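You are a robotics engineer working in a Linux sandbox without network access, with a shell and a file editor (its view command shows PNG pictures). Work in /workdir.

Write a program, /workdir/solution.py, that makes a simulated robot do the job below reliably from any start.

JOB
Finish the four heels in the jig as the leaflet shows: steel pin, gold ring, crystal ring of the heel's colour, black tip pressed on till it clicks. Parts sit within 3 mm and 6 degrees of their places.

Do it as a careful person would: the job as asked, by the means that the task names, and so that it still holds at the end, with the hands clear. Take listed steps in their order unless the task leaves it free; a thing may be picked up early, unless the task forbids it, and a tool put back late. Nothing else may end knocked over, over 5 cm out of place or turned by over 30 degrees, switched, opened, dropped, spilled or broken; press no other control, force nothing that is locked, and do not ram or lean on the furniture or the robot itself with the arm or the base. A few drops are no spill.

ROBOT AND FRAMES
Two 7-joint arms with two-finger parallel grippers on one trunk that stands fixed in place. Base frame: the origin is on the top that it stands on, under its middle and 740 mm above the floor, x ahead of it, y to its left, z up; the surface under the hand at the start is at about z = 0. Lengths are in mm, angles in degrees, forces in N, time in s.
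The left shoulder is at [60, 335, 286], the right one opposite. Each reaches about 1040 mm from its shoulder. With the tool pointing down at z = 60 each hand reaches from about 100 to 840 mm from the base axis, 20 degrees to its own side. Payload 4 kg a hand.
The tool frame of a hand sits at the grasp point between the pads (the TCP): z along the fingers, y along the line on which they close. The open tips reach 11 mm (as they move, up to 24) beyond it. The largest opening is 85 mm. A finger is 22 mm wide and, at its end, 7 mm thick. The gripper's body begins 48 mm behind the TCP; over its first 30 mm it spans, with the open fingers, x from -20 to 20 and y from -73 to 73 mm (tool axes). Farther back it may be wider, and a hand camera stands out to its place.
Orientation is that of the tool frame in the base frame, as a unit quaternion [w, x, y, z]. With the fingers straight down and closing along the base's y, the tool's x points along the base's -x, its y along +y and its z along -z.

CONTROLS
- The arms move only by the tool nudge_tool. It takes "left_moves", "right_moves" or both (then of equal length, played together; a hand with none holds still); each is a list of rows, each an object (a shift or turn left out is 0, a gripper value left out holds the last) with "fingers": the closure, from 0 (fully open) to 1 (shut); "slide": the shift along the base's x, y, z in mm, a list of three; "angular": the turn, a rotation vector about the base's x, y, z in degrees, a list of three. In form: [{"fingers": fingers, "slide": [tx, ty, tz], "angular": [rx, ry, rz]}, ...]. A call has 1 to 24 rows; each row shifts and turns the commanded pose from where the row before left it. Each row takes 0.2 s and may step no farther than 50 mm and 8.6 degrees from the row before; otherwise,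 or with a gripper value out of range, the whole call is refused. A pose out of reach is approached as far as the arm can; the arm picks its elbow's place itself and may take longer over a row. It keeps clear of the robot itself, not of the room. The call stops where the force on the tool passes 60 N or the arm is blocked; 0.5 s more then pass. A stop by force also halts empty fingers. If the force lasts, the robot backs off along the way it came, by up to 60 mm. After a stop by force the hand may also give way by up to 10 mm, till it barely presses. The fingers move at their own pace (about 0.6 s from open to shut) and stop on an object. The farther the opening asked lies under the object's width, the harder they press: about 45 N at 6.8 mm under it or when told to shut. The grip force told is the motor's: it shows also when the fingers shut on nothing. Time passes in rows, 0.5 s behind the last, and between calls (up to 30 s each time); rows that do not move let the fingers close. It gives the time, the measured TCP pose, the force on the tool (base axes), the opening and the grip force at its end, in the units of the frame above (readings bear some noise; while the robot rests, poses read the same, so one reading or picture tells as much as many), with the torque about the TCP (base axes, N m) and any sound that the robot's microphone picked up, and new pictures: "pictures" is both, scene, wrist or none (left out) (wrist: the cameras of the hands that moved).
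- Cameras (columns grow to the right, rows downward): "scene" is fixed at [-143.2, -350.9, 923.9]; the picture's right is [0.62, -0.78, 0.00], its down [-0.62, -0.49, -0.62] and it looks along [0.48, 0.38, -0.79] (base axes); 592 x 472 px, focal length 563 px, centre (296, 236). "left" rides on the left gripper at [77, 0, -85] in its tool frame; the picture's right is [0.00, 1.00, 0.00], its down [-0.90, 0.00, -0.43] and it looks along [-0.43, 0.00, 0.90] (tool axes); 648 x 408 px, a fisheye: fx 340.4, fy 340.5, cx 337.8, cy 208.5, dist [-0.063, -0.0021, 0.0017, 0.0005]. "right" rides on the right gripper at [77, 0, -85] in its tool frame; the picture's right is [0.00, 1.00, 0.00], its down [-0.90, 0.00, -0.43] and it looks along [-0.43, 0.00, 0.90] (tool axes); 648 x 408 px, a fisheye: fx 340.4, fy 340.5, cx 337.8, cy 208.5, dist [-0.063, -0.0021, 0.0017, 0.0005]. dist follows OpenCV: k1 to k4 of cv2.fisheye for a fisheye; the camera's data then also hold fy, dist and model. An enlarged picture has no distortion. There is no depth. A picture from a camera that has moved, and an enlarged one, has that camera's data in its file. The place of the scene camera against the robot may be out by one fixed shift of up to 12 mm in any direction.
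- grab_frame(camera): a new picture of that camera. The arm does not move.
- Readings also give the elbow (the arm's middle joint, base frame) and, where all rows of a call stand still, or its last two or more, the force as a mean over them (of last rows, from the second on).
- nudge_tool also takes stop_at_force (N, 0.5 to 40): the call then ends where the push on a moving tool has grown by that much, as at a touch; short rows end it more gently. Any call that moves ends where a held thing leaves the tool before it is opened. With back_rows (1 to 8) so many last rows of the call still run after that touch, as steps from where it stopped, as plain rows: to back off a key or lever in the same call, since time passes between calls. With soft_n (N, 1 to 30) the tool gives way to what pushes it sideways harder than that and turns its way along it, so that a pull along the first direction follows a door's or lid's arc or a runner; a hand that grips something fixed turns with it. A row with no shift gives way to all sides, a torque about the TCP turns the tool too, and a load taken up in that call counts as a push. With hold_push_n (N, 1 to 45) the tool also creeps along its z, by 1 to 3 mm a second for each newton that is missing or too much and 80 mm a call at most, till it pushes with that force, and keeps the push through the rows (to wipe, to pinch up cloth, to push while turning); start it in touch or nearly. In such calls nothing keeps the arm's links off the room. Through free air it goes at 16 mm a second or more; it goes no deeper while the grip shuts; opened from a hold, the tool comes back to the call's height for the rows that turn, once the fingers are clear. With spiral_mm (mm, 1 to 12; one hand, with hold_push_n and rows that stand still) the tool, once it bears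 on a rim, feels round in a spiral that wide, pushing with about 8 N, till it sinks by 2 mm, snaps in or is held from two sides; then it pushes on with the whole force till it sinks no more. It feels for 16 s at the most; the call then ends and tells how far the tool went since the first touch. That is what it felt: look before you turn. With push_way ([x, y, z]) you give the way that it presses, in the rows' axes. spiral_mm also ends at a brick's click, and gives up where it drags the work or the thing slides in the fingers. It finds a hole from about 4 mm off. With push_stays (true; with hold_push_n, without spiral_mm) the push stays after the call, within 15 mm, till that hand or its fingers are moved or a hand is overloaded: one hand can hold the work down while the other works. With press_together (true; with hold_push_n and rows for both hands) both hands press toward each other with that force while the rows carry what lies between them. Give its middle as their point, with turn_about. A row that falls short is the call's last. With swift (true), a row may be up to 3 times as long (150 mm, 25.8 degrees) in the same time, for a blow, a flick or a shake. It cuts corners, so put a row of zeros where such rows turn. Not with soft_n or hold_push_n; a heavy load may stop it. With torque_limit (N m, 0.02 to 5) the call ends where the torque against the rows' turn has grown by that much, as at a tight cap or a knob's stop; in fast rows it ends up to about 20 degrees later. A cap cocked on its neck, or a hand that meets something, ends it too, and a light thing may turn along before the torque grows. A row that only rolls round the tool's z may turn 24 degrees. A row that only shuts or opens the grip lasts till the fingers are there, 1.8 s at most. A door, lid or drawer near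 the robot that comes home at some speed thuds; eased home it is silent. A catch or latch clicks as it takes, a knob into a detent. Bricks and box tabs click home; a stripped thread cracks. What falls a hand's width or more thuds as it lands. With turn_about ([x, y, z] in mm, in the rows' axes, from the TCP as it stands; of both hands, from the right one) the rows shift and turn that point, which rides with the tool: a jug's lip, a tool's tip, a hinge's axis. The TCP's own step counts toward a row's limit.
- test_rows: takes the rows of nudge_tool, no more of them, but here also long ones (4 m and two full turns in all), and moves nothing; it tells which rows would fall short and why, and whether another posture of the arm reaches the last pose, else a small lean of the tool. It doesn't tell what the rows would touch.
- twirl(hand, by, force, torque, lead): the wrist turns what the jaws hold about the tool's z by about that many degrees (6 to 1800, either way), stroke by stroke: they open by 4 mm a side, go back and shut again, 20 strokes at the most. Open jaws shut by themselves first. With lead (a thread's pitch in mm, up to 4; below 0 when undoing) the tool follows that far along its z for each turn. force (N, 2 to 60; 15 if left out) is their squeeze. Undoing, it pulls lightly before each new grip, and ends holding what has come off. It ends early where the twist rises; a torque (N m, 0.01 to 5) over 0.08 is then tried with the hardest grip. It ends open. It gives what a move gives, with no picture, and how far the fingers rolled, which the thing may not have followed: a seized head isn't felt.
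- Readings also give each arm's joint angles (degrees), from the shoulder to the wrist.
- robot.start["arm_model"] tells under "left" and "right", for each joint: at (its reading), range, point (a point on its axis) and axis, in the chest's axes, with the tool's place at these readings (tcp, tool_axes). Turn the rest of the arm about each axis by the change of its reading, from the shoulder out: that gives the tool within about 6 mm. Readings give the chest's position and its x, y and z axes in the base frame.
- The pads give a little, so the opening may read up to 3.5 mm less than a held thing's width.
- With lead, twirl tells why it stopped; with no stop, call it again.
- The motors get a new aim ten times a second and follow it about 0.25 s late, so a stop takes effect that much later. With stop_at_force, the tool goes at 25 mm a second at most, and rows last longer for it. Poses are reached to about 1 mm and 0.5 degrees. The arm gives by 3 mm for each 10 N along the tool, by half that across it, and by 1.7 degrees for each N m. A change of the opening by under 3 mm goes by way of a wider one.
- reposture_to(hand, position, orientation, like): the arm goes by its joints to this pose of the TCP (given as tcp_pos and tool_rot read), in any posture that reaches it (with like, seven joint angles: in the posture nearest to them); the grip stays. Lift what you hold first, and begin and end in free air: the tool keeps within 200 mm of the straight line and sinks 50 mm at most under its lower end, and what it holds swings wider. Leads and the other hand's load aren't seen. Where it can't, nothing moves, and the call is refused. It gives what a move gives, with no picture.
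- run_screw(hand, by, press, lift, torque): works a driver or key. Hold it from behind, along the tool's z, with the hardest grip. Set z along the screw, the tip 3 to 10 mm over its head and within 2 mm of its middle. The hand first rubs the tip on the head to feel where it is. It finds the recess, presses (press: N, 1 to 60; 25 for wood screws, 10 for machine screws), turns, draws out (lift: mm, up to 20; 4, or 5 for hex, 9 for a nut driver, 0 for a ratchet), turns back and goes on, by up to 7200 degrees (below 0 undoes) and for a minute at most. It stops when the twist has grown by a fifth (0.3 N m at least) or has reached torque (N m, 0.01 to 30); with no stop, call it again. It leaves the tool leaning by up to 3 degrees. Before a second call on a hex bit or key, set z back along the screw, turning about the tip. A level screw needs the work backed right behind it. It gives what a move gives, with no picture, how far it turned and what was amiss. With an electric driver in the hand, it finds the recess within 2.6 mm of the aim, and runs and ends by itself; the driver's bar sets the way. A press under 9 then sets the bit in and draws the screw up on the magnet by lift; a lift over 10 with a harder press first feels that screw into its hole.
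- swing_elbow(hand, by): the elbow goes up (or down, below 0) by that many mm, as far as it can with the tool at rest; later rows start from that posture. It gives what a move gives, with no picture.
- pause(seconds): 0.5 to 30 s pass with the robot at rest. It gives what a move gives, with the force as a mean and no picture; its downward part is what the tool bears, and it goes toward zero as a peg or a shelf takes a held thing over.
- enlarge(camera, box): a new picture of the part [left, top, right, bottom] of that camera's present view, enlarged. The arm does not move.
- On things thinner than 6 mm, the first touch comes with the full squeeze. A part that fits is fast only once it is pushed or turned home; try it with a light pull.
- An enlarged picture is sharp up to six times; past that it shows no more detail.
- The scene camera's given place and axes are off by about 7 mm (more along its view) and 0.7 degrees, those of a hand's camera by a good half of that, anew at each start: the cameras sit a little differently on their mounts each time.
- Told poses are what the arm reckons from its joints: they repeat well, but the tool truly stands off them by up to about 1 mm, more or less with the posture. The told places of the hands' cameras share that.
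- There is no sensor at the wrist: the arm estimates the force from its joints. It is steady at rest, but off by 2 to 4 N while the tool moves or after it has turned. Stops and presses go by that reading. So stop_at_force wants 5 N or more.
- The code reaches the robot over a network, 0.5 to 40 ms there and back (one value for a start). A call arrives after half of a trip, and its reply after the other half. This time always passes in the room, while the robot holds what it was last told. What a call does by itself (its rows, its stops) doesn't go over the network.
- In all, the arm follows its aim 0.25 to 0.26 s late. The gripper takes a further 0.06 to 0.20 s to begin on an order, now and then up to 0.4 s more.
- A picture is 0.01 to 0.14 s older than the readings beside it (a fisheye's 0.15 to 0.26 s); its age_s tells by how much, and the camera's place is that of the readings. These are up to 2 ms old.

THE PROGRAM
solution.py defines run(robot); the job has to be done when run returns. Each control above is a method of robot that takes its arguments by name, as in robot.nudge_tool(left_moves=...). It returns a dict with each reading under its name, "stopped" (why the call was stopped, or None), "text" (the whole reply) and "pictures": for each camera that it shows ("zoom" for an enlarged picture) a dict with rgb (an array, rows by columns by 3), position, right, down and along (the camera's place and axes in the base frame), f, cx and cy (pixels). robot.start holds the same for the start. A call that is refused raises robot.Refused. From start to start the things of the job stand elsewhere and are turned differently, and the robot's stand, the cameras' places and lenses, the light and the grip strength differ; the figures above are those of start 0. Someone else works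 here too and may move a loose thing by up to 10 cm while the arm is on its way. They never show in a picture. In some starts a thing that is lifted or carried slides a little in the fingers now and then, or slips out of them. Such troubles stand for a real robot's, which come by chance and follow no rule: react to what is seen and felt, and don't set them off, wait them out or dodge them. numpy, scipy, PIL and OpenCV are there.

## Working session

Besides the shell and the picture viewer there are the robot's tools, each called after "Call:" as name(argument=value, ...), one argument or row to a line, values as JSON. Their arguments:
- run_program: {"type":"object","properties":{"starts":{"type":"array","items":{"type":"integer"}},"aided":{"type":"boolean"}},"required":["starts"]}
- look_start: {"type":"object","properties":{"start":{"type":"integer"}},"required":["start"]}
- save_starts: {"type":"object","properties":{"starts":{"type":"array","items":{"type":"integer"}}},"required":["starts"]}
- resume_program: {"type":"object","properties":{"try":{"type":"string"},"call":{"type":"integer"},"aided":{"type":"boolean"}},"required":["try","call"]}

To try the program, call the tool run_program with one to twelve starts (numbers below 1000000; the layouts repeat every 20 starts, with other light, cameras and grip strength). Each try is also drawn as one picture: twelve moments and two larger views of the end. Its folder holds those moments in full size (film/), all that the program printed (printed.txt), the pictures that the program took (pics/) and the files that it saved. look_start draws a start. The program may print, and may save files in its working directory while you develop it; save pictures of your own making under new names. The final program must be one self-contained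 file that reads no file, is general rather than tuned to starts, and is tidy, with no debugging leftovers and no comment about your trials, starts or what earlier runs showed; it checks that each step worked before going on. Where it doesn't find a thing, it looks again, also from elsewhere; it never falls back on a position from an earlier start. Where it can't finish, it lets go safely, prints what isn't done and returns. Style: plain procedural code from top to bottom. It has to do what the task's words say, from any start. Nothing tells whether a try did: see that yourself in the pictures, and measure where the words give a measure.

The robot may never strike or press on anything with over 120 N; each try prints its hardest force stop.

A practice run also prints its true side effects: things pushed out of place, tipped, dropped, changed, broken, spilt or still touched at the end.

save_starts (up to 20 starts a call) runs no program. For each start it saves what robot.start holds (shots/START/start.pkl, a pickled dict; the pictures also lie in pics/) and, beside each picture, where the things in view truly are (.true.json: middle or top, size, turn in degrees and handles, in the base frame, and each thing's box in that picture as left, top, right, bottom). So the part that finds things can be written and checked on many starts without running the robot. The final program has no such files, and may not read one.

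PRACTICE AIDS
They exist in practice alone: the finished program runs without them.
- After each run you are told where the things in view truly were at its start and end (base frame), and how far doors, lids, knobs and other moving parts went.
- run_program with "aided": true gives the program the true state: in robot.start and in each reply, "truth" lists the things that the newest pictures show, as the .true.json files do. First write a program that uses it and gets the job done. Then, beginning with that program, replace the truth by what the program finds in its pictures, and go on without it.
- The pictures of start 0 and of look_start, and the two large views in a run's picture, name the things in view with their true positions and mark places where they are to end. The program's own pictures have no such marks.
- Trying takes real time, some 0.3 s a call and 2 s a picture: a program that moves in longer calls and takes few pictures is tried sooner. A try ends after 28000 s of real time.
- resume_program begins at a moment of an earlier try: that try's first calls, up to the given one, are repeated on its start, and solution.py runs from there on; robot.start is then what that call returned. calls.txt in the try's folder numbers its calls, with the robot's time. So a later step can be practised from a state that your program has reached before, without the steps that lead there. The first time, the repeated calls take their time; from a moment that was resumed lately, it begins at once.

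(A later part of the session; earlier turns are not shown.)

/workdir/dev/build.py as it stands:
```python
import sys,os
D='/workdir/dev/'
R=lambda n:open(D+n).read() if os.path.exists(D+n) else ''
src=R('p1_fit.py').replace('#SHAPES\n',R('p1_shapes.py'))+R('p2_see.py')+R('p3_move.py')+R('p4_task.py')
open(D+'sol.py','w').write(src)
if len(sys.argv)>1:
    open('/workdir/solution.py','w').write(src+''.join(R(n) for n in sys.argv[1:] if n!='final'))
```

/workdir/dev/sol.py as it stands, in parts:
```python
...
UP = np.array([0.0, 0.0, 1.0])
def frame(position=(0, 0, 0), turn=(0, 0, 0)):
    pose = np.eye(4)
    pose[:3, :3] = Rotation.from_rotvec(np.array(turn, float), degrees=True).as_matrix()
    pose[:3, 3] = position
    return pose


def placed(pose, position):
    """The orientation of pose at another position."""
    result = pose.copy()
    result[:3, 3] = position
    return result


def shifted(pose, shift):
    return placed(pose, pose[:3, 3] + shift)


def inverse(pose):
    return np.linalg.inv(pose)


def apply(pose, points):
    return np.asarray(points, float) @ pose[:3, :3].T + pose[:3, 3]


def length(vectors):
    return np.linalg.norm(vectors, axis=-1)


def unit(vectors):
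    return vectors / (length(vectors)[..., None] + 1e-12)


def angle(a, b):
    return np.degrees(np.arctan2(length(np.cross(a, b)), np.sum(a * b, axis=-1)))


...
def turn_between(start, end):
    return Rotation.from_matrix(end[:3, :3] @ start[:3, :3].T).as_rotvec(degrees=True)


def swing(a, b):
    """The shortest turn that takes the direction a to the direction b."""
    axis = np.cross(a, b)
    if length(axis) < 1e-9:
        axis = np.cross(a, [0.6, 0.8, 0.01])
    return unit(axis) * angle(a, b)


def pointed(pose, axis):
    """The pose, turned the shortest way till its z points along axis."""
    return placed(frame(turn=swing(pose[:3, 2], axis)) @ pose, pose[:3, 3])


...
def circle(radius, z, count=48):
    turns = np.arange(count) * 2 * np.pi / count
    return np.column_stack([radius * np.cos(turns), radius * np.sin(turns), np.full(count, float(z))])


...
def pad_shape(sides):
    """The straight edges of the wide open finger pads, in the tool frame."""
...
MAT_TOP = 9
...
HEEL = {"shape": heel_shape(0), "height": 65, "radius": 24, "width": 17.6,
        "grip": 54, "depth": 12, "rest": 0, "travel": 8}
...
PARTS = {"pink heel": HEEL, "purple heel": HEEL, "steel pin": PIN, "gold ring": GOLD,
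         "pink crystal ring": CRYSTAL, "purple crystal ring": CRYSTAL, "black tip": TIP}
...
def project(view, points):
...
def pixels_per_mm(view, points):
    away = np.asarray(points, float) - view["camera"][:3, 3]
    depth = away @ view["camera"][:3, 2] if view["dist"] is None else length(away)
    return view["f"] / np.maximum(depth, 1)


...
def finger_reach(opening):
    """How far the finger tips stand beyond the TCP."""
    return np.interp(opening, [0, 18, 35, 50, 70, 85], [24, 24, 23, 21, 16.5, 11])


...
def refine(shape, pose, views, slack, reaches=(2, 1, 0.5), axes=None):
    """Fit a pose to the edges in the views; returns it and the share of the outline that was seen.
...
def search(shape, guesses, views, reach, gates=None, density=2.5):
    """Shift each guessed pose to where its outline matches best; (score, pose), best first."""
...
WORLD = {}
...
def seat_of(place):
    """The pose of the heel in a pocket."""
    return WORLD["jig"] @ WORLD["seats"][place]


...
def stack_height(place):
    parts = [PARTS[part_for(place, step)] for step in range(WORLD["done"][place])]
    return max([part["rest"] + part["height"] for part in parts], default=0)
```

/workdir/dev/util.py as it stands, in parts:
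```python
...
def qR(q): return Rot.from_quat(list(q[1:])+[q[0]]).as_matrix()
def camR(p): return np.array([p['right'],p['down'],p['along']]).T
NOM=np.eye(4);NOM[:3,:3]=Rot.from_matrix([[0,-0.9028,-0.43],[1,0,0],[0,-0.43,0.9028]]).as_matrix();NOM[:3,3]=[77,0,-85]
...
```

View /workdir/pics/m1.png

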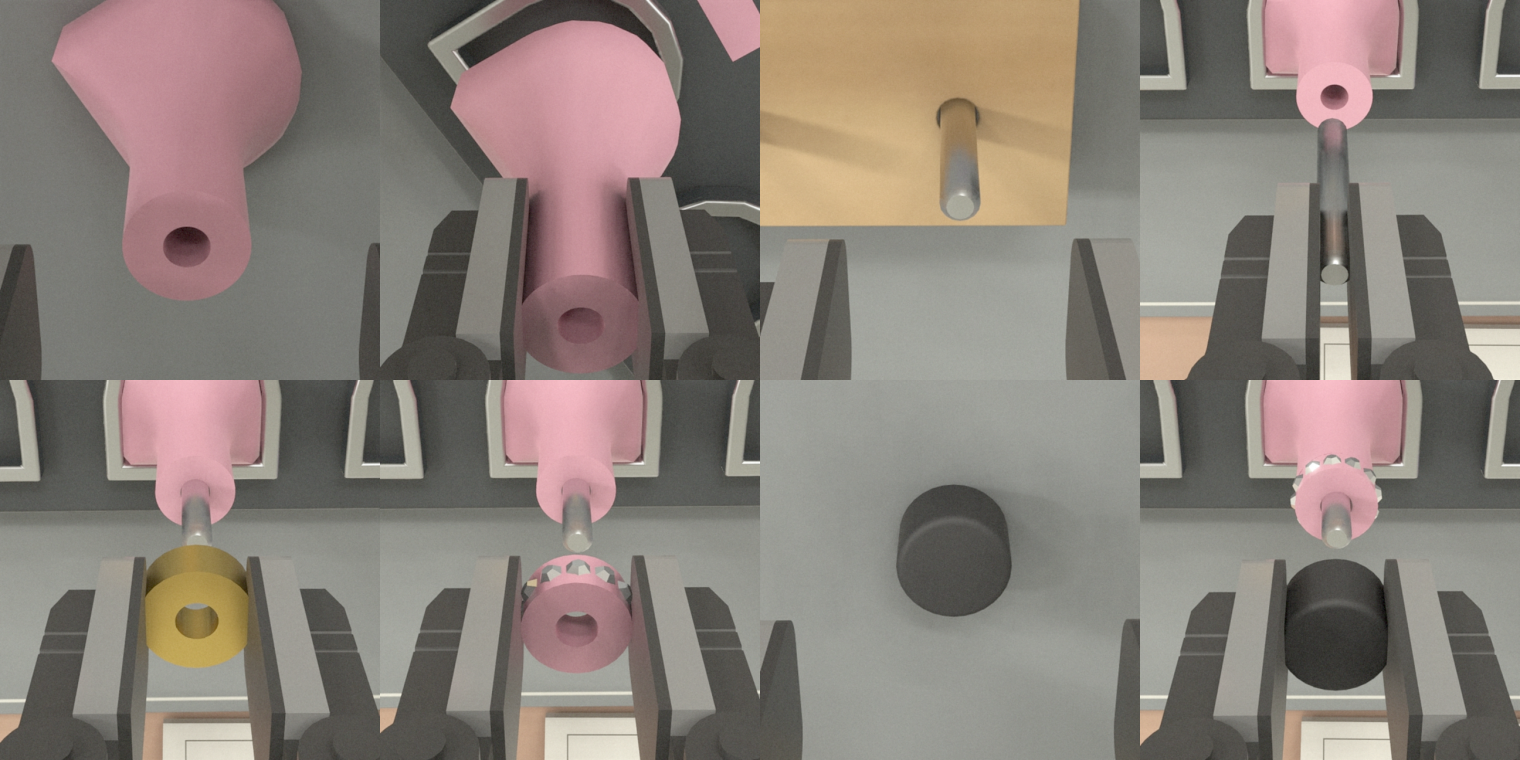

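```bash
cd /workdir/dev; cat > p3_move.py <<'E'


# ---------------------------------------------------------------- reach and room

SHOULDERS = {"left": np.array([60.0, 330, 286]), "right": np.array([60.0, -330, 286])}
RESTS = {"left": (230, 720, 300), "right": (320, -540, 300)}
OTHER = {"left": "right", "right": "left"}
UPPER_ARM, FOREARM, WRIST_TO_TCP = 421, 314.5, 309.5
OPEN = 85
SAFE_HEIGHT = 130
ROBOT = {}


class Trouble(Exception):
    """A step did not work out."""


def tool_at(position, turn, lean):
    """A tool pose; at a lean of 0 it points down, and more lean brings the camera over the fingers."""
    return frame(position, UP * turn) @ frame(turn=(0, 180 + lean, 0))


def reading(hand, name):
    return np.array(ROBOT["reply"][f"{hand}_{name}"], float)


def tool_pose(hand):
    turn = Rotation.from_quat(np.roll(reading(hand, "tool_rot"), -1)).as_rotvec(degrees=True)
    return frame(reading(hand, "tcp_pos"), turn)


def carried(poses, points):
    """The points, given in the tool frame, for each pose of an array."""
    return np.einsum("...ij,pj->...pi", poses[..., :3, :3], points) + poses[..., None, :3, 3]


def wrist_and_elbow(hand, poses):
    """Where the wrist is, and the elbow at its highest."""
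    wrist = poses[..., :3, 3] - WRIST_TO_TCP * poses[..., :3, 2]
    span, way = length(wrist - SHOULDERS[hand])[..., None], unit(wrist - SHOULDERS[hand])
    along = (span ** 2 + UPPER_ARM ** 2 - FOREARM ** 2) / (2 * span)
    rise = np.sqrt(np.maximum(UPPER_ARM ** 2 - along ** 2, 1))
    return wrist, SHOULDERS[hand] + along * way + rise * unit(UP - way * way[..., 2:])


def strain(hand, poses):
    """From 0 where the arm is at ease to 1 where a joint is at its limit."""
    wrist, elbow = wrist_and_elbow(hand, poses)
    forearm = unit(wrist - elbow)
    local = np.einsum("...i,...ij->...j", forearm, poses[..., :3, :3])
    twist = angle(np.cross(elbow - SHOULDERS[hand], forearm), np.cross(forearm, poses[..., :3, 2]))
    out = wrist - SHOULDERS[hand]
    return np.max([np.interp(length(out), (255, 330, 630, 720), (1, 0, 0, 1)),
                   np.interp(angle(forearm, poses[..., :3, 2]), (8, 30, 90, 113), (1, 0, 0, 1)),
                   np.interp(twist, (80, 160), (0, 1)),
                   np.interp(abs(np.degrees(np.arctan2(local[..., 1], local[..., 0]))), (125, 168), (0, 1)),
                   np.interp(abs(np.degrees(np.arctan2(out[..., 1], out[..., 0]))), (90, 125), (0, 1))], axis=0)


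def hand_balls(opening, load=None):
    """Balls (x, y, z, radius) in the tool frame that cover a hand, its camera and its load."""
    half, tip = opening / 2, finger_reach(opening)
    side = [(-6, half + 3.5, tip - 5.5, 5), (6, half + 3.5, tip - 5.5, 5), (-3, half + 6, tip - 18, 8),
            (3, half + 6, tip - 18, 8), (0, half + 10, tip - 33, 14), (0, half + 20, tip - 53, 20),
            (0, 46 + half / 5, -60, 24), (52, 25, -168, 32)]
    balls = side + [(x, -y, z, radius) for x, y, z, radius in side]
    balls += [(0, 0, -90, 44), (0, 0, -130, 50), (0, 0, -180, 54), (0, 0, -240, 56), (0, 0, -305, 62),
              (84, 0, -98, 36), (52, 0, -122, 30)]
    if load:
        part = PARTS[load["name"]]
        balls += [(*apply(load["pose"], UP * z), min(part["radius"], 9))
                  for z in np.linspace(0, part["height"], 2 + part["height"] // 10)]
        if part is HEEL:
            balls += [(*point, 10) for point in apply(load["pose"], circle(15, 6, 8))]
    return np.array(balls, float)


def rod(start, end, radius):
    """A solid is a box, given by its pose and half sizes, and widened across its z by a radius."""
    start, end = np.array(start, float), np.array(end, float)
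    return pointed(frame((start + end) / 2), unit(end - start)), (0, 0, length(end - start) / 2), radius


def fixtures(hand, but_place=None):
    """The solids that a hand must keep off."""
    other = tool_pose(OTHER[hand])
    elbow, wrist = reading(OTHER[hand], "elbow"), apply(other, -UP * WRIST_TO_TCP)
    solids = [(frame((0, 0, -100)), (2000, 2000, 100), 0), (frame((-20, 0, 93)), (90, 26, 10), 0),
              rod((0, 0, -50), (0, 0, 85), 50), rod((0, 0, 100), (-200, 0, 700), 25),
              rod(SHOULDERS[OTHER[hand]], elbow, 55), rod(elbow, wrist, 55), rod(wrist, other[:3, 3], 110)]
    for shoulder in SHOULDERS.values():
        solids += [rod(shoulder - 300 * UP, shoulder, 50), rod(shoulder - 70 * UP, shoulder + 50 * UP, 60)]
    if "mat" in WORLD:
        (mat, half), (leaflet, span) = WORLD["mat"], WORLD["leaflet"]
        solids += [(mat, (*(half - 2), MAT_TOP), 0), (leaflet @ frame((0, 40, 0)), (span, 42, 160), 0),
                   (mat @ frame((0, half[1] + 295, 0)), (2000, 100, 2000), 0)]
        solids += [(pose, (*size, 35), 0) for pose, size in WORLD["cloths"]]
    if "jig" in WORLD:
        solids += [(WORLD["jig"] @ frame((0, 0, -10)), (150, 45, 10), 1),
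                   (WORLD["jig"] @ frame((0, 4, 0)), (134, 26, 8), 1)]
        for place in range(4):
            if WORLD["done"][place] and place != but_place:
                seat = seat_of(place)
                solids += [rod(seat[:3, 3], apply(seat, UP * 25), 22),
                           rod(seat[:3, 3], apply(seat, UP * stack_height(place)), 12)]
    if "block" in WORLD:
        solids.append((WORLD["block"], (80, 23, 20), 1))
    return solids


def litter(but_near=None):
    """The solids of the loose parts."""
    solids = []
    for thing in loose_parts():
        part, foot = PARTS[thing["name"]], thing["at"] * (1, 1, 0)
        if thing["likely"] > 0.45 and (but_near is None or length((foot - but_near)[:2]) > part["radius"] + 10):
            solids.append(rod(foot, thing["at"] + UP * (24 if "slot" in thing else 5), part["radius"] + 2))
            if part is HEEL:
                solids.append(rod(foot, foot + UP * 78, 18))
    return solids


def gaps(poses, balls, solids):
    """For each pose and each solid, how far the nearest ball is from it."""
    centres = carried(poses, balls[:, :3])
    result = np.zeros(poses.shape[:-2] + (len(solids),))
    for number, (pose, half, radius) in enumerate(solids):
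        beyond = abs(apply(inverse(pose), centres)) - half
        across = length(np.maximum(beyond[..., :2], 0)) + np.minimum(beyond[..., :2].max(-1), 0) - radius
        both = np.stack([across, beyond[..., 2]], axis=-1)
        distance = length(np.maximum(both, 0)) + np.minimum(both.max(-1), 0)
        result[..., number] = (distance - balls[:, 3]).min(-1)
    return result


def effort(hand, poses, balls, hard, soft):
    """How awkward each tool pose of an array is; endless where it is out of reach or blocked."""
    strained = strain(hand, poses)
    cost = np.full(strained.shape, np.inf)
    within = strained < 1
    room = gaps(poses[within], balls, hard + soft)
    blocked = np.where(room[:, :len(hard)].min(-1) < 0, np.inf, 0)
    cost[within] = 4 * strained[within] ** 2 + np.exp(-np.maximum(room, -15) / 5).sum(-1) + blocked
    return cost


def detour(start, poses):
    """A small cost for the way from one pose to each of an array."""
    cosine = (np.einsum("...ij,ij->...", poses[..., :3, :3], start[:3, :3]) - 1) / 2
    return 0.2 * np.arccos(np.clip(cosine, -1, 1)) + length(poses[..., :3, 3] - start[:3, 3]) / 1500


def balls_of(hand):
    return hand_balls(reading(hand, "grip_width"), ROBOT["loads"][hand])


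def easiest(hand, poses, extra=0, but_place=None):
    """The one of these tool poses that suits the hand best."""
    poses = np.array(poses)
    cost = effort(hand, poses, balls_of(hand), fixtures(hand, but_place), litter())
    cost += detour(tool_pose(hand), poses) + extra
    if not np.isfinite(cost).any():
        raise Trouble(f"the {hand} hand has no room or reach there")
    return poses[cost.argmin()]


def raised(hand, pose, height):
    """The pose, lifted till nothing of the hand and its load is under that height."""
    balls = balls_of(hand)
    return shifted(pose, UP * max(0, height - np.min(apply(pose, balls[:, :3])[:, 2] - balls[:, 3])))


def between(start, end, step=35, rounds=0, bulge=(0, 0, 0)):
    """The poses on the way from start to end, with further whole turns and a bulge to one side."""
    tilt = swing(start[:3, 2], end[:3, 2])
    roll = turn_between(pointed(start, end[:3, 2]), end) @ end[:3, 2] + 360 * rounds
    shift, bulge = end[:3, 3] - start[:3, 3], np.array(bulge)
    count = int(max((length(shift) + 3 * length(bulge)) / step, np.hypot(length(tilt), roll) / 8)) + 1
    return [placed(frame(turn=tilt * t) @ start @ frame(turn=UP * roll * t),
                   start[:3, 3] + t * shift + 4 * t * (1 - t) * bulge) for t in np.arange(1, count + 1) / count]


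def routes(hand, start, goal):
    """Ways from start to goal, the plainest first."""
    if length((goal - start)[:2, 3]) < 60 and length(turn_between(start, goal)) < 20:
        yield between(start, goal)
    outward = unit(((start[:3, 3] + goal[:3, 3]) / 2 - SHOULDERS[hand]) * (1, 1, 0))
    for height in (SAFE_HEIGHT, 210, 300):
        first, last = raised(hand, start, height), raised(hand, goal, height)
        for bulge in (0, 70, -70, 150, 240):
            for rounds in (0, 1, -1):
                middle = between(first, last, 35, rounds, bulge * outward)
                yield between(start, first) + middle + between(last, goal)


# ---------------------------------------------------------------- moving

def command(hand, rows, **options):
    """Play rows; returns whether they were stopped."""
    for first in range(0, len(rows), 24):
        reply = ROBOT["reply"] = ROBOT["api"].nudge_tool(**{f"{hand}_moves": rows[first:first + 24]}, **options)
        ROBOT["clicked"] |= any(sound in str(reply.get("heard")) for sound in ("snap", "click"))
        load = ROBOT["loads"][hand]
        if load and reading(hand, "grip_width") < PARTS[load["name"]]["width"] / 2:
            ROBOT["loads"][hand] = None
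            raise Trouble(f"the {load['name']} slipped out of the fingers")
        if reply["stopped"]:
            return True
    return False


def follow(hand, path, rest=2, **options):
    """Move along poses and rest for some rows; returns whether the move was stopped."""
    rows = [{"slide": (after - before)[:3, 3].tolist(), "angular": turn_between(before, after).tolist()}
            for before, after in zip([tool_pose(hand)] + path, path)]
    return command(hand, rows + [{}] * rest, **options)


def feel(hand, shift, force=6):
    """Shift the tool slowly till it touches something; returns whether it did."""
    start = tool_pose(hand)
    return follow(hand, between(start, shifted(start, shift), 2), 0, stop_at_force=force)


def slide(hand, shift, step=12):
    start = tool_pose(hand)
    if follow(hand, between(start, shifted(start, shift), step), 1):
        raise Trouble(f"the {hand} hand was stopped")


def settle(hand, goal, axis=UP):
    """Correct the tool's pose till it is on the line through goal along axis."""
    for attempt in range(6):
        miss = (goal - tool_pose(hand))[:3, 3]
        if length(np.cross(miss, axis)) < 0.25 + 0.06 * attempt and abs(miss @ axis) < 1.5:
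            return
        follow(hand, between(tool_pose(hand), shifted(goal, -0.25 * miss * (attempt > 0))), 1)


def set_fingers(hand, opening):
    command(hand, [{"fingers": float(np.clip(1 - opening / OPEN, 0, 1))}] * 2)


def travel(hand, goal):
    """Bring the hand to a pose by a way that is in reach and clear of everything."""
    for _ in range(3):
        start, balls, solids = tool_pose(hand), balls_of(hand), fixtures(hand) + litter()
        needed = np.minimum(gaps(np.array([start, goal]), balls, solids).min(0) - 2, 6)
        best, least = None, np.inf
        for path in routes(hand, start, goal):
            faults = np.sum(strain(hand, np.array(path)) >= 1)
            if faults < least and (gaps(np.array(path), balls, solids) > needed).all():
                best, least = path, faults
            if least == 0:
                break
        if best is None:
            raise Trouble(f"the {hand} hand has no clear way")
        if follow(hand, best):
            raise Trouble(f"the {hand} hand was stopped on its way")
        sag = wrist_and_elbow(hand, tool_pose(hand))[1][2] - reading(hand, "elbow")[2]
        if sag > 20:
            ROBOT["reply"] = ROBOT["api"].swing_elbow(hand=hand, by=float(sag + 5))
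        if length((goal - tool_pose(hand))[:3, 3]) < 4 and length(turn_between(tool_pose(hand), goal)) < 2:
            return
    raise Trouble(f"the {hand} hand falls short")


def park(hand):
    if length(reading(hand, "tcp_pos") - RESTS[hand]) > 20:
        travel(hand, easiest(hand, [tool_at(RESTS[hand], turn, 0) for turn in range(0, 360, 15)]))


# ---------------------------------------------------------------- taking pictures

NOMINAL_MOUNT = frame((77, 0, -85), (0, -25.47, 0)) @ frame(turn=(0, 0, 90))


def view_of(hand, picture):
    told = np.eye(4)
    told[:3, :3] = Rotation.from_matrix(np.column_stack([picture[k] for k in ("right", "down", "along")])).as_matrix()
    tool = placed(told @ inverse(NOMINAL_MOUNT), reading(hand, "tcp_pos"))
    return {"rgb": picture["rgb"].astype(np.float32), "tool": tool, "camera": tool @ ROBOT["mounts"][hand],
            "f": picture["f"], "centre": np.array([picture["cx"], picture["cy"]]), "dist": picture.get("dist"),
            "opening": reading(hand, "grip_width"), "grey": ROBOT["greys"][hand]}


def lens_of(hand):
    """The whole view of a hand's camera, in the tool frame."""
    return dict(view_of(hand, ROBOT["api"].start["pictures"][hand]), tool=np.eye(4), camera=ROBOT["mounts"][hand])


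def snapshot(hand):
    return view_of(hand, ROBOT["api"].grab_frame(camera=hand)["pictures"][hand])


def close_up(hand, point, radius):
    lens, local = lens_of(hand), apply(inverse(tool_pose(hand)), point)
    size = np.array(lens["rgb"].shape[1::-1])
    half = int(np.clip(radius * pixels_per_mm(lens, local), 54, size[1] / 2))
    u, v = np.clip(project(lens, local), half, size - half).astype(int).tolist()
    reply = ROBOT["api"].enlarge(camera=hand, box=[u - half, v - half, u + half, v + half])
    return view_of(hand, reply["pictures"]["zoom"])


def calibrate(hand):
    """Find how the camera sits on the hand, from the edges of the wide open finger pads."""
    pads = {side: np.array([0, 45 * side, -9.0]) for side in (1, -1)}
    views = [dict(close_up(hand, apply(tool_pose(hand), pad), 25), opening=300) for pad in pads.values()]
    tool, camera, shifts = views[0]["tool"], views[0]["camera"], []
    for view, (side, pad) in zip(views, pads.items()):
        shape = pad_shape([side])
        shape["edges"][:, 0] -= pad
        guesses = [tool @ frame(pad + depth * unit(pad - NOMINAL_MOUNT[:3, 3])) for depth in range(-9, 10, 3)]
        shifts.append(search(shape, guesses, [view], 13, density=4)[0][1][:3, 3] - apply(tool, pad))
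    starts = [shifted(tool, np.mean(shifts, axis=0) + camera[:3, :3] @ (across, 0, depth))
              for across in (-1.4, -0.7, 0, 0.7, 1.4) for depth in (-4, -2, 0, 2, 4)]
    pose, share = max((refine(pad_shape([1, -1]), start, views, (5, 5, 5, 1, 1, 1), (1, 0.7, 0.5, 0.3, 0.3))
                       for start in starts), key=lambda fit: fit[1])
    if share > ROBOT["calibrated"][hand]:
        ROBOT["mounts"][hand], ROBOT["calibrated"][hand] = inverse(pose) @ camera, share


def look_from_above(hand, x, y):
    """A whole picture from high over a point of the table."""
    poses = [tool_at((x, y, 430), turn, lean) @ frame(-NOMINAL_MOUNT[:3, 3])
             for turn in range(0, 360, 15) for lean in (15, 5, 30)]
    travel(hand, easiest(hand, poses, np.tile((0, 0.5, 0.5), 24)))
    return snapshot(hand)


def look_past_fingers(hand, pose, point, radius, slant):
    """A close-up of a point from a slant; the hand is turned as in pose and stays at a safe height."""
    pose, lens, balls = raised(hand, pose, SAFE_HEIGHT), lens_of(hand), balls_of(hand)
    poses = np.array([shifted(pose, (x, y, z)) for x in range(-160, 161, 16) for y in range(-160, 161, 16)
                      for z in (0, 70)])
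    eye, local = lens["camera"][:3, 3], carried(inverse(poses), [point])[:, 0]
    near = balls[balls[:, 2] > -70]
    spread = np.degrees(0.6 * radius / length(local - eye))
    free = angle(near[:, :3] - eye, (local - eye)[:, None]) - np.degrees(near[:, 3] / length(near[:, :3] - eye))
    pixels, size = project(lens, local), lens["rgb"].shape[1::-1]
    border = np.degrees(np.minimum(pixels, size - pixels).min(-1) / lens["f"])
    hidden = np.maximum(spread - np.minimum(free.min(-1), border - 3), 0)
    slants = angle(carried(poses, [eye])[:, 0] - point, UP)
    travel(hand, easiest(hand, poses, hidden + abs(slants - slant) / 6 + (poses[:, 2, 3] - pose[2, 3]) / 50))
    return close_up(hand, point, radius)
E
python3 build.py; python3 - <<'E'
import sys;sys.path.insert(0,'/workdir/dev')
from util import *
from sol import *
print(NOMINAL_MOUNT.round(4)-NOM.round(4), turn_between(NOM,NOMINAL_MOUNT)*100)
s=pickle.load(open('/workdir/shots/0/start.pkl','rb'))
for st in range(0,20,3):
  s=pickle.load(open(f'/workdir/shots/{st}/start.pkl','rb'))
  for h in('left','right'):
    T=np.eye(4);T[:3,:3]=qR(s[h+'_tool_rot']);T[:3,3]=s[h+'_tcp_pos'];C=np.eye(4);p=s['pictures'][h];C[:3,:3]=camR(p);C[:3,3]=p['position']
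    M=inverse(T)@C;print(st,h,M[:3,3],turn_between(NOMINAL_MOUNT,M),p['f'],p['cx'],p['cy'],p['rgb'].shape,T[:3,3],strain(h,T).round(2))
E
```

```text
[[0. 0. 0. 0.]
 [0. 0. 0. 0.]
 [0. 0. 0. 0.]
 [0. 0. 0. 0.]] [ 0.   -0.17 -0.  ]
0 left [ 76.3   0.4 -85.1] [ 0.02  0.06 -0.11] 340.4 337.8 208.5 (408, 648, 3) [425.8 173.3 344.4] 0.74
0 right [ 76.89  -0.09 -84.56] [ 0.04  0.14 -0.06] 340.4 337.8 208.5 (408, 648, 3) [ 428.1 -167.8  278.2] 0.73
3 left [ 76.4   -0.03 -85.  ] [ 0.16  0.04 -0.07] 340.4 337.8 208.5 (408, 648, 3) [405.7 607.3 294.7] 0.38
3 right [ 77.    0.3 -84.5] [ 0.08  0.08 -0.07] 340.4 337.8 208.5 (408, 648, 3) [368.6  73.7 329.9] 0.06
6 left [ 77.   -0.6 -85. ] [-0.04 -0.08  0.05] 340.4 337.8 208.5 (408, 648, 3) [489.2 236.3 252.1] 0.99
6 right [ 76.83   0.35 -84.55] [-0.01  0.01  0.08] 340.4 337.8 208.5 (408, 648, 3) [ 435.4 -147.4  314. ] 0.68
9 left [ 76.3   0.3 -85. ] [ 0.07 -0.04 -0.01] 340.4 337.8 208.5 (408, 648, 3) [441.3 499.2 249.8] 0.72
9 right [ 77.3   0.2 -84.5] [ 0.09 -0.04 -0.02] 340.4 337.8 208.5 (408, 648, 3) [372.9 -49.6 348.1] 0.31
12 left [ 76.33  -0.03 -85.35] [-0.   -0.    0.11] 340.4 337.8 208.5 (408, 648, 3) [457.6 293.1 336. ] 1.0
12 right [ 77.17   0.13 -84.35] [-0.06 -0.07  0.13] 340.4 337.8 208.5 (408, 648, 3) [ 442.8 -123.6  315.1] 0.62
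15 left [ 77.7   0.5 -85.2] [ 0.04  0.03 -0.08] 340.4 337.8 208.5 (408, 648, 3) [441.5 129.2 317.3] 0.63
15 right [ 75.64  -0.5  -82.45] [-0.01  0.05 -0.09] 340.4 337.8 208.5 (408, 648, 3) [ 486.7 -241.3  249.2] 1.0
18 left [ 77.5    0.73 -85.3 ] [-0.03 -0.14 -0.04] 340.4 337.8 208.5 (408, 648, 3) [417.2 193.2 273.1] 0.79
18 right [ 76.6    0.05 -84.3 ] [-0.01 -0.09 -0.  ] 340.4 337.8 208.5 (408, 648, 3) [ 448.5 -100.5  266.6] 0.57
```

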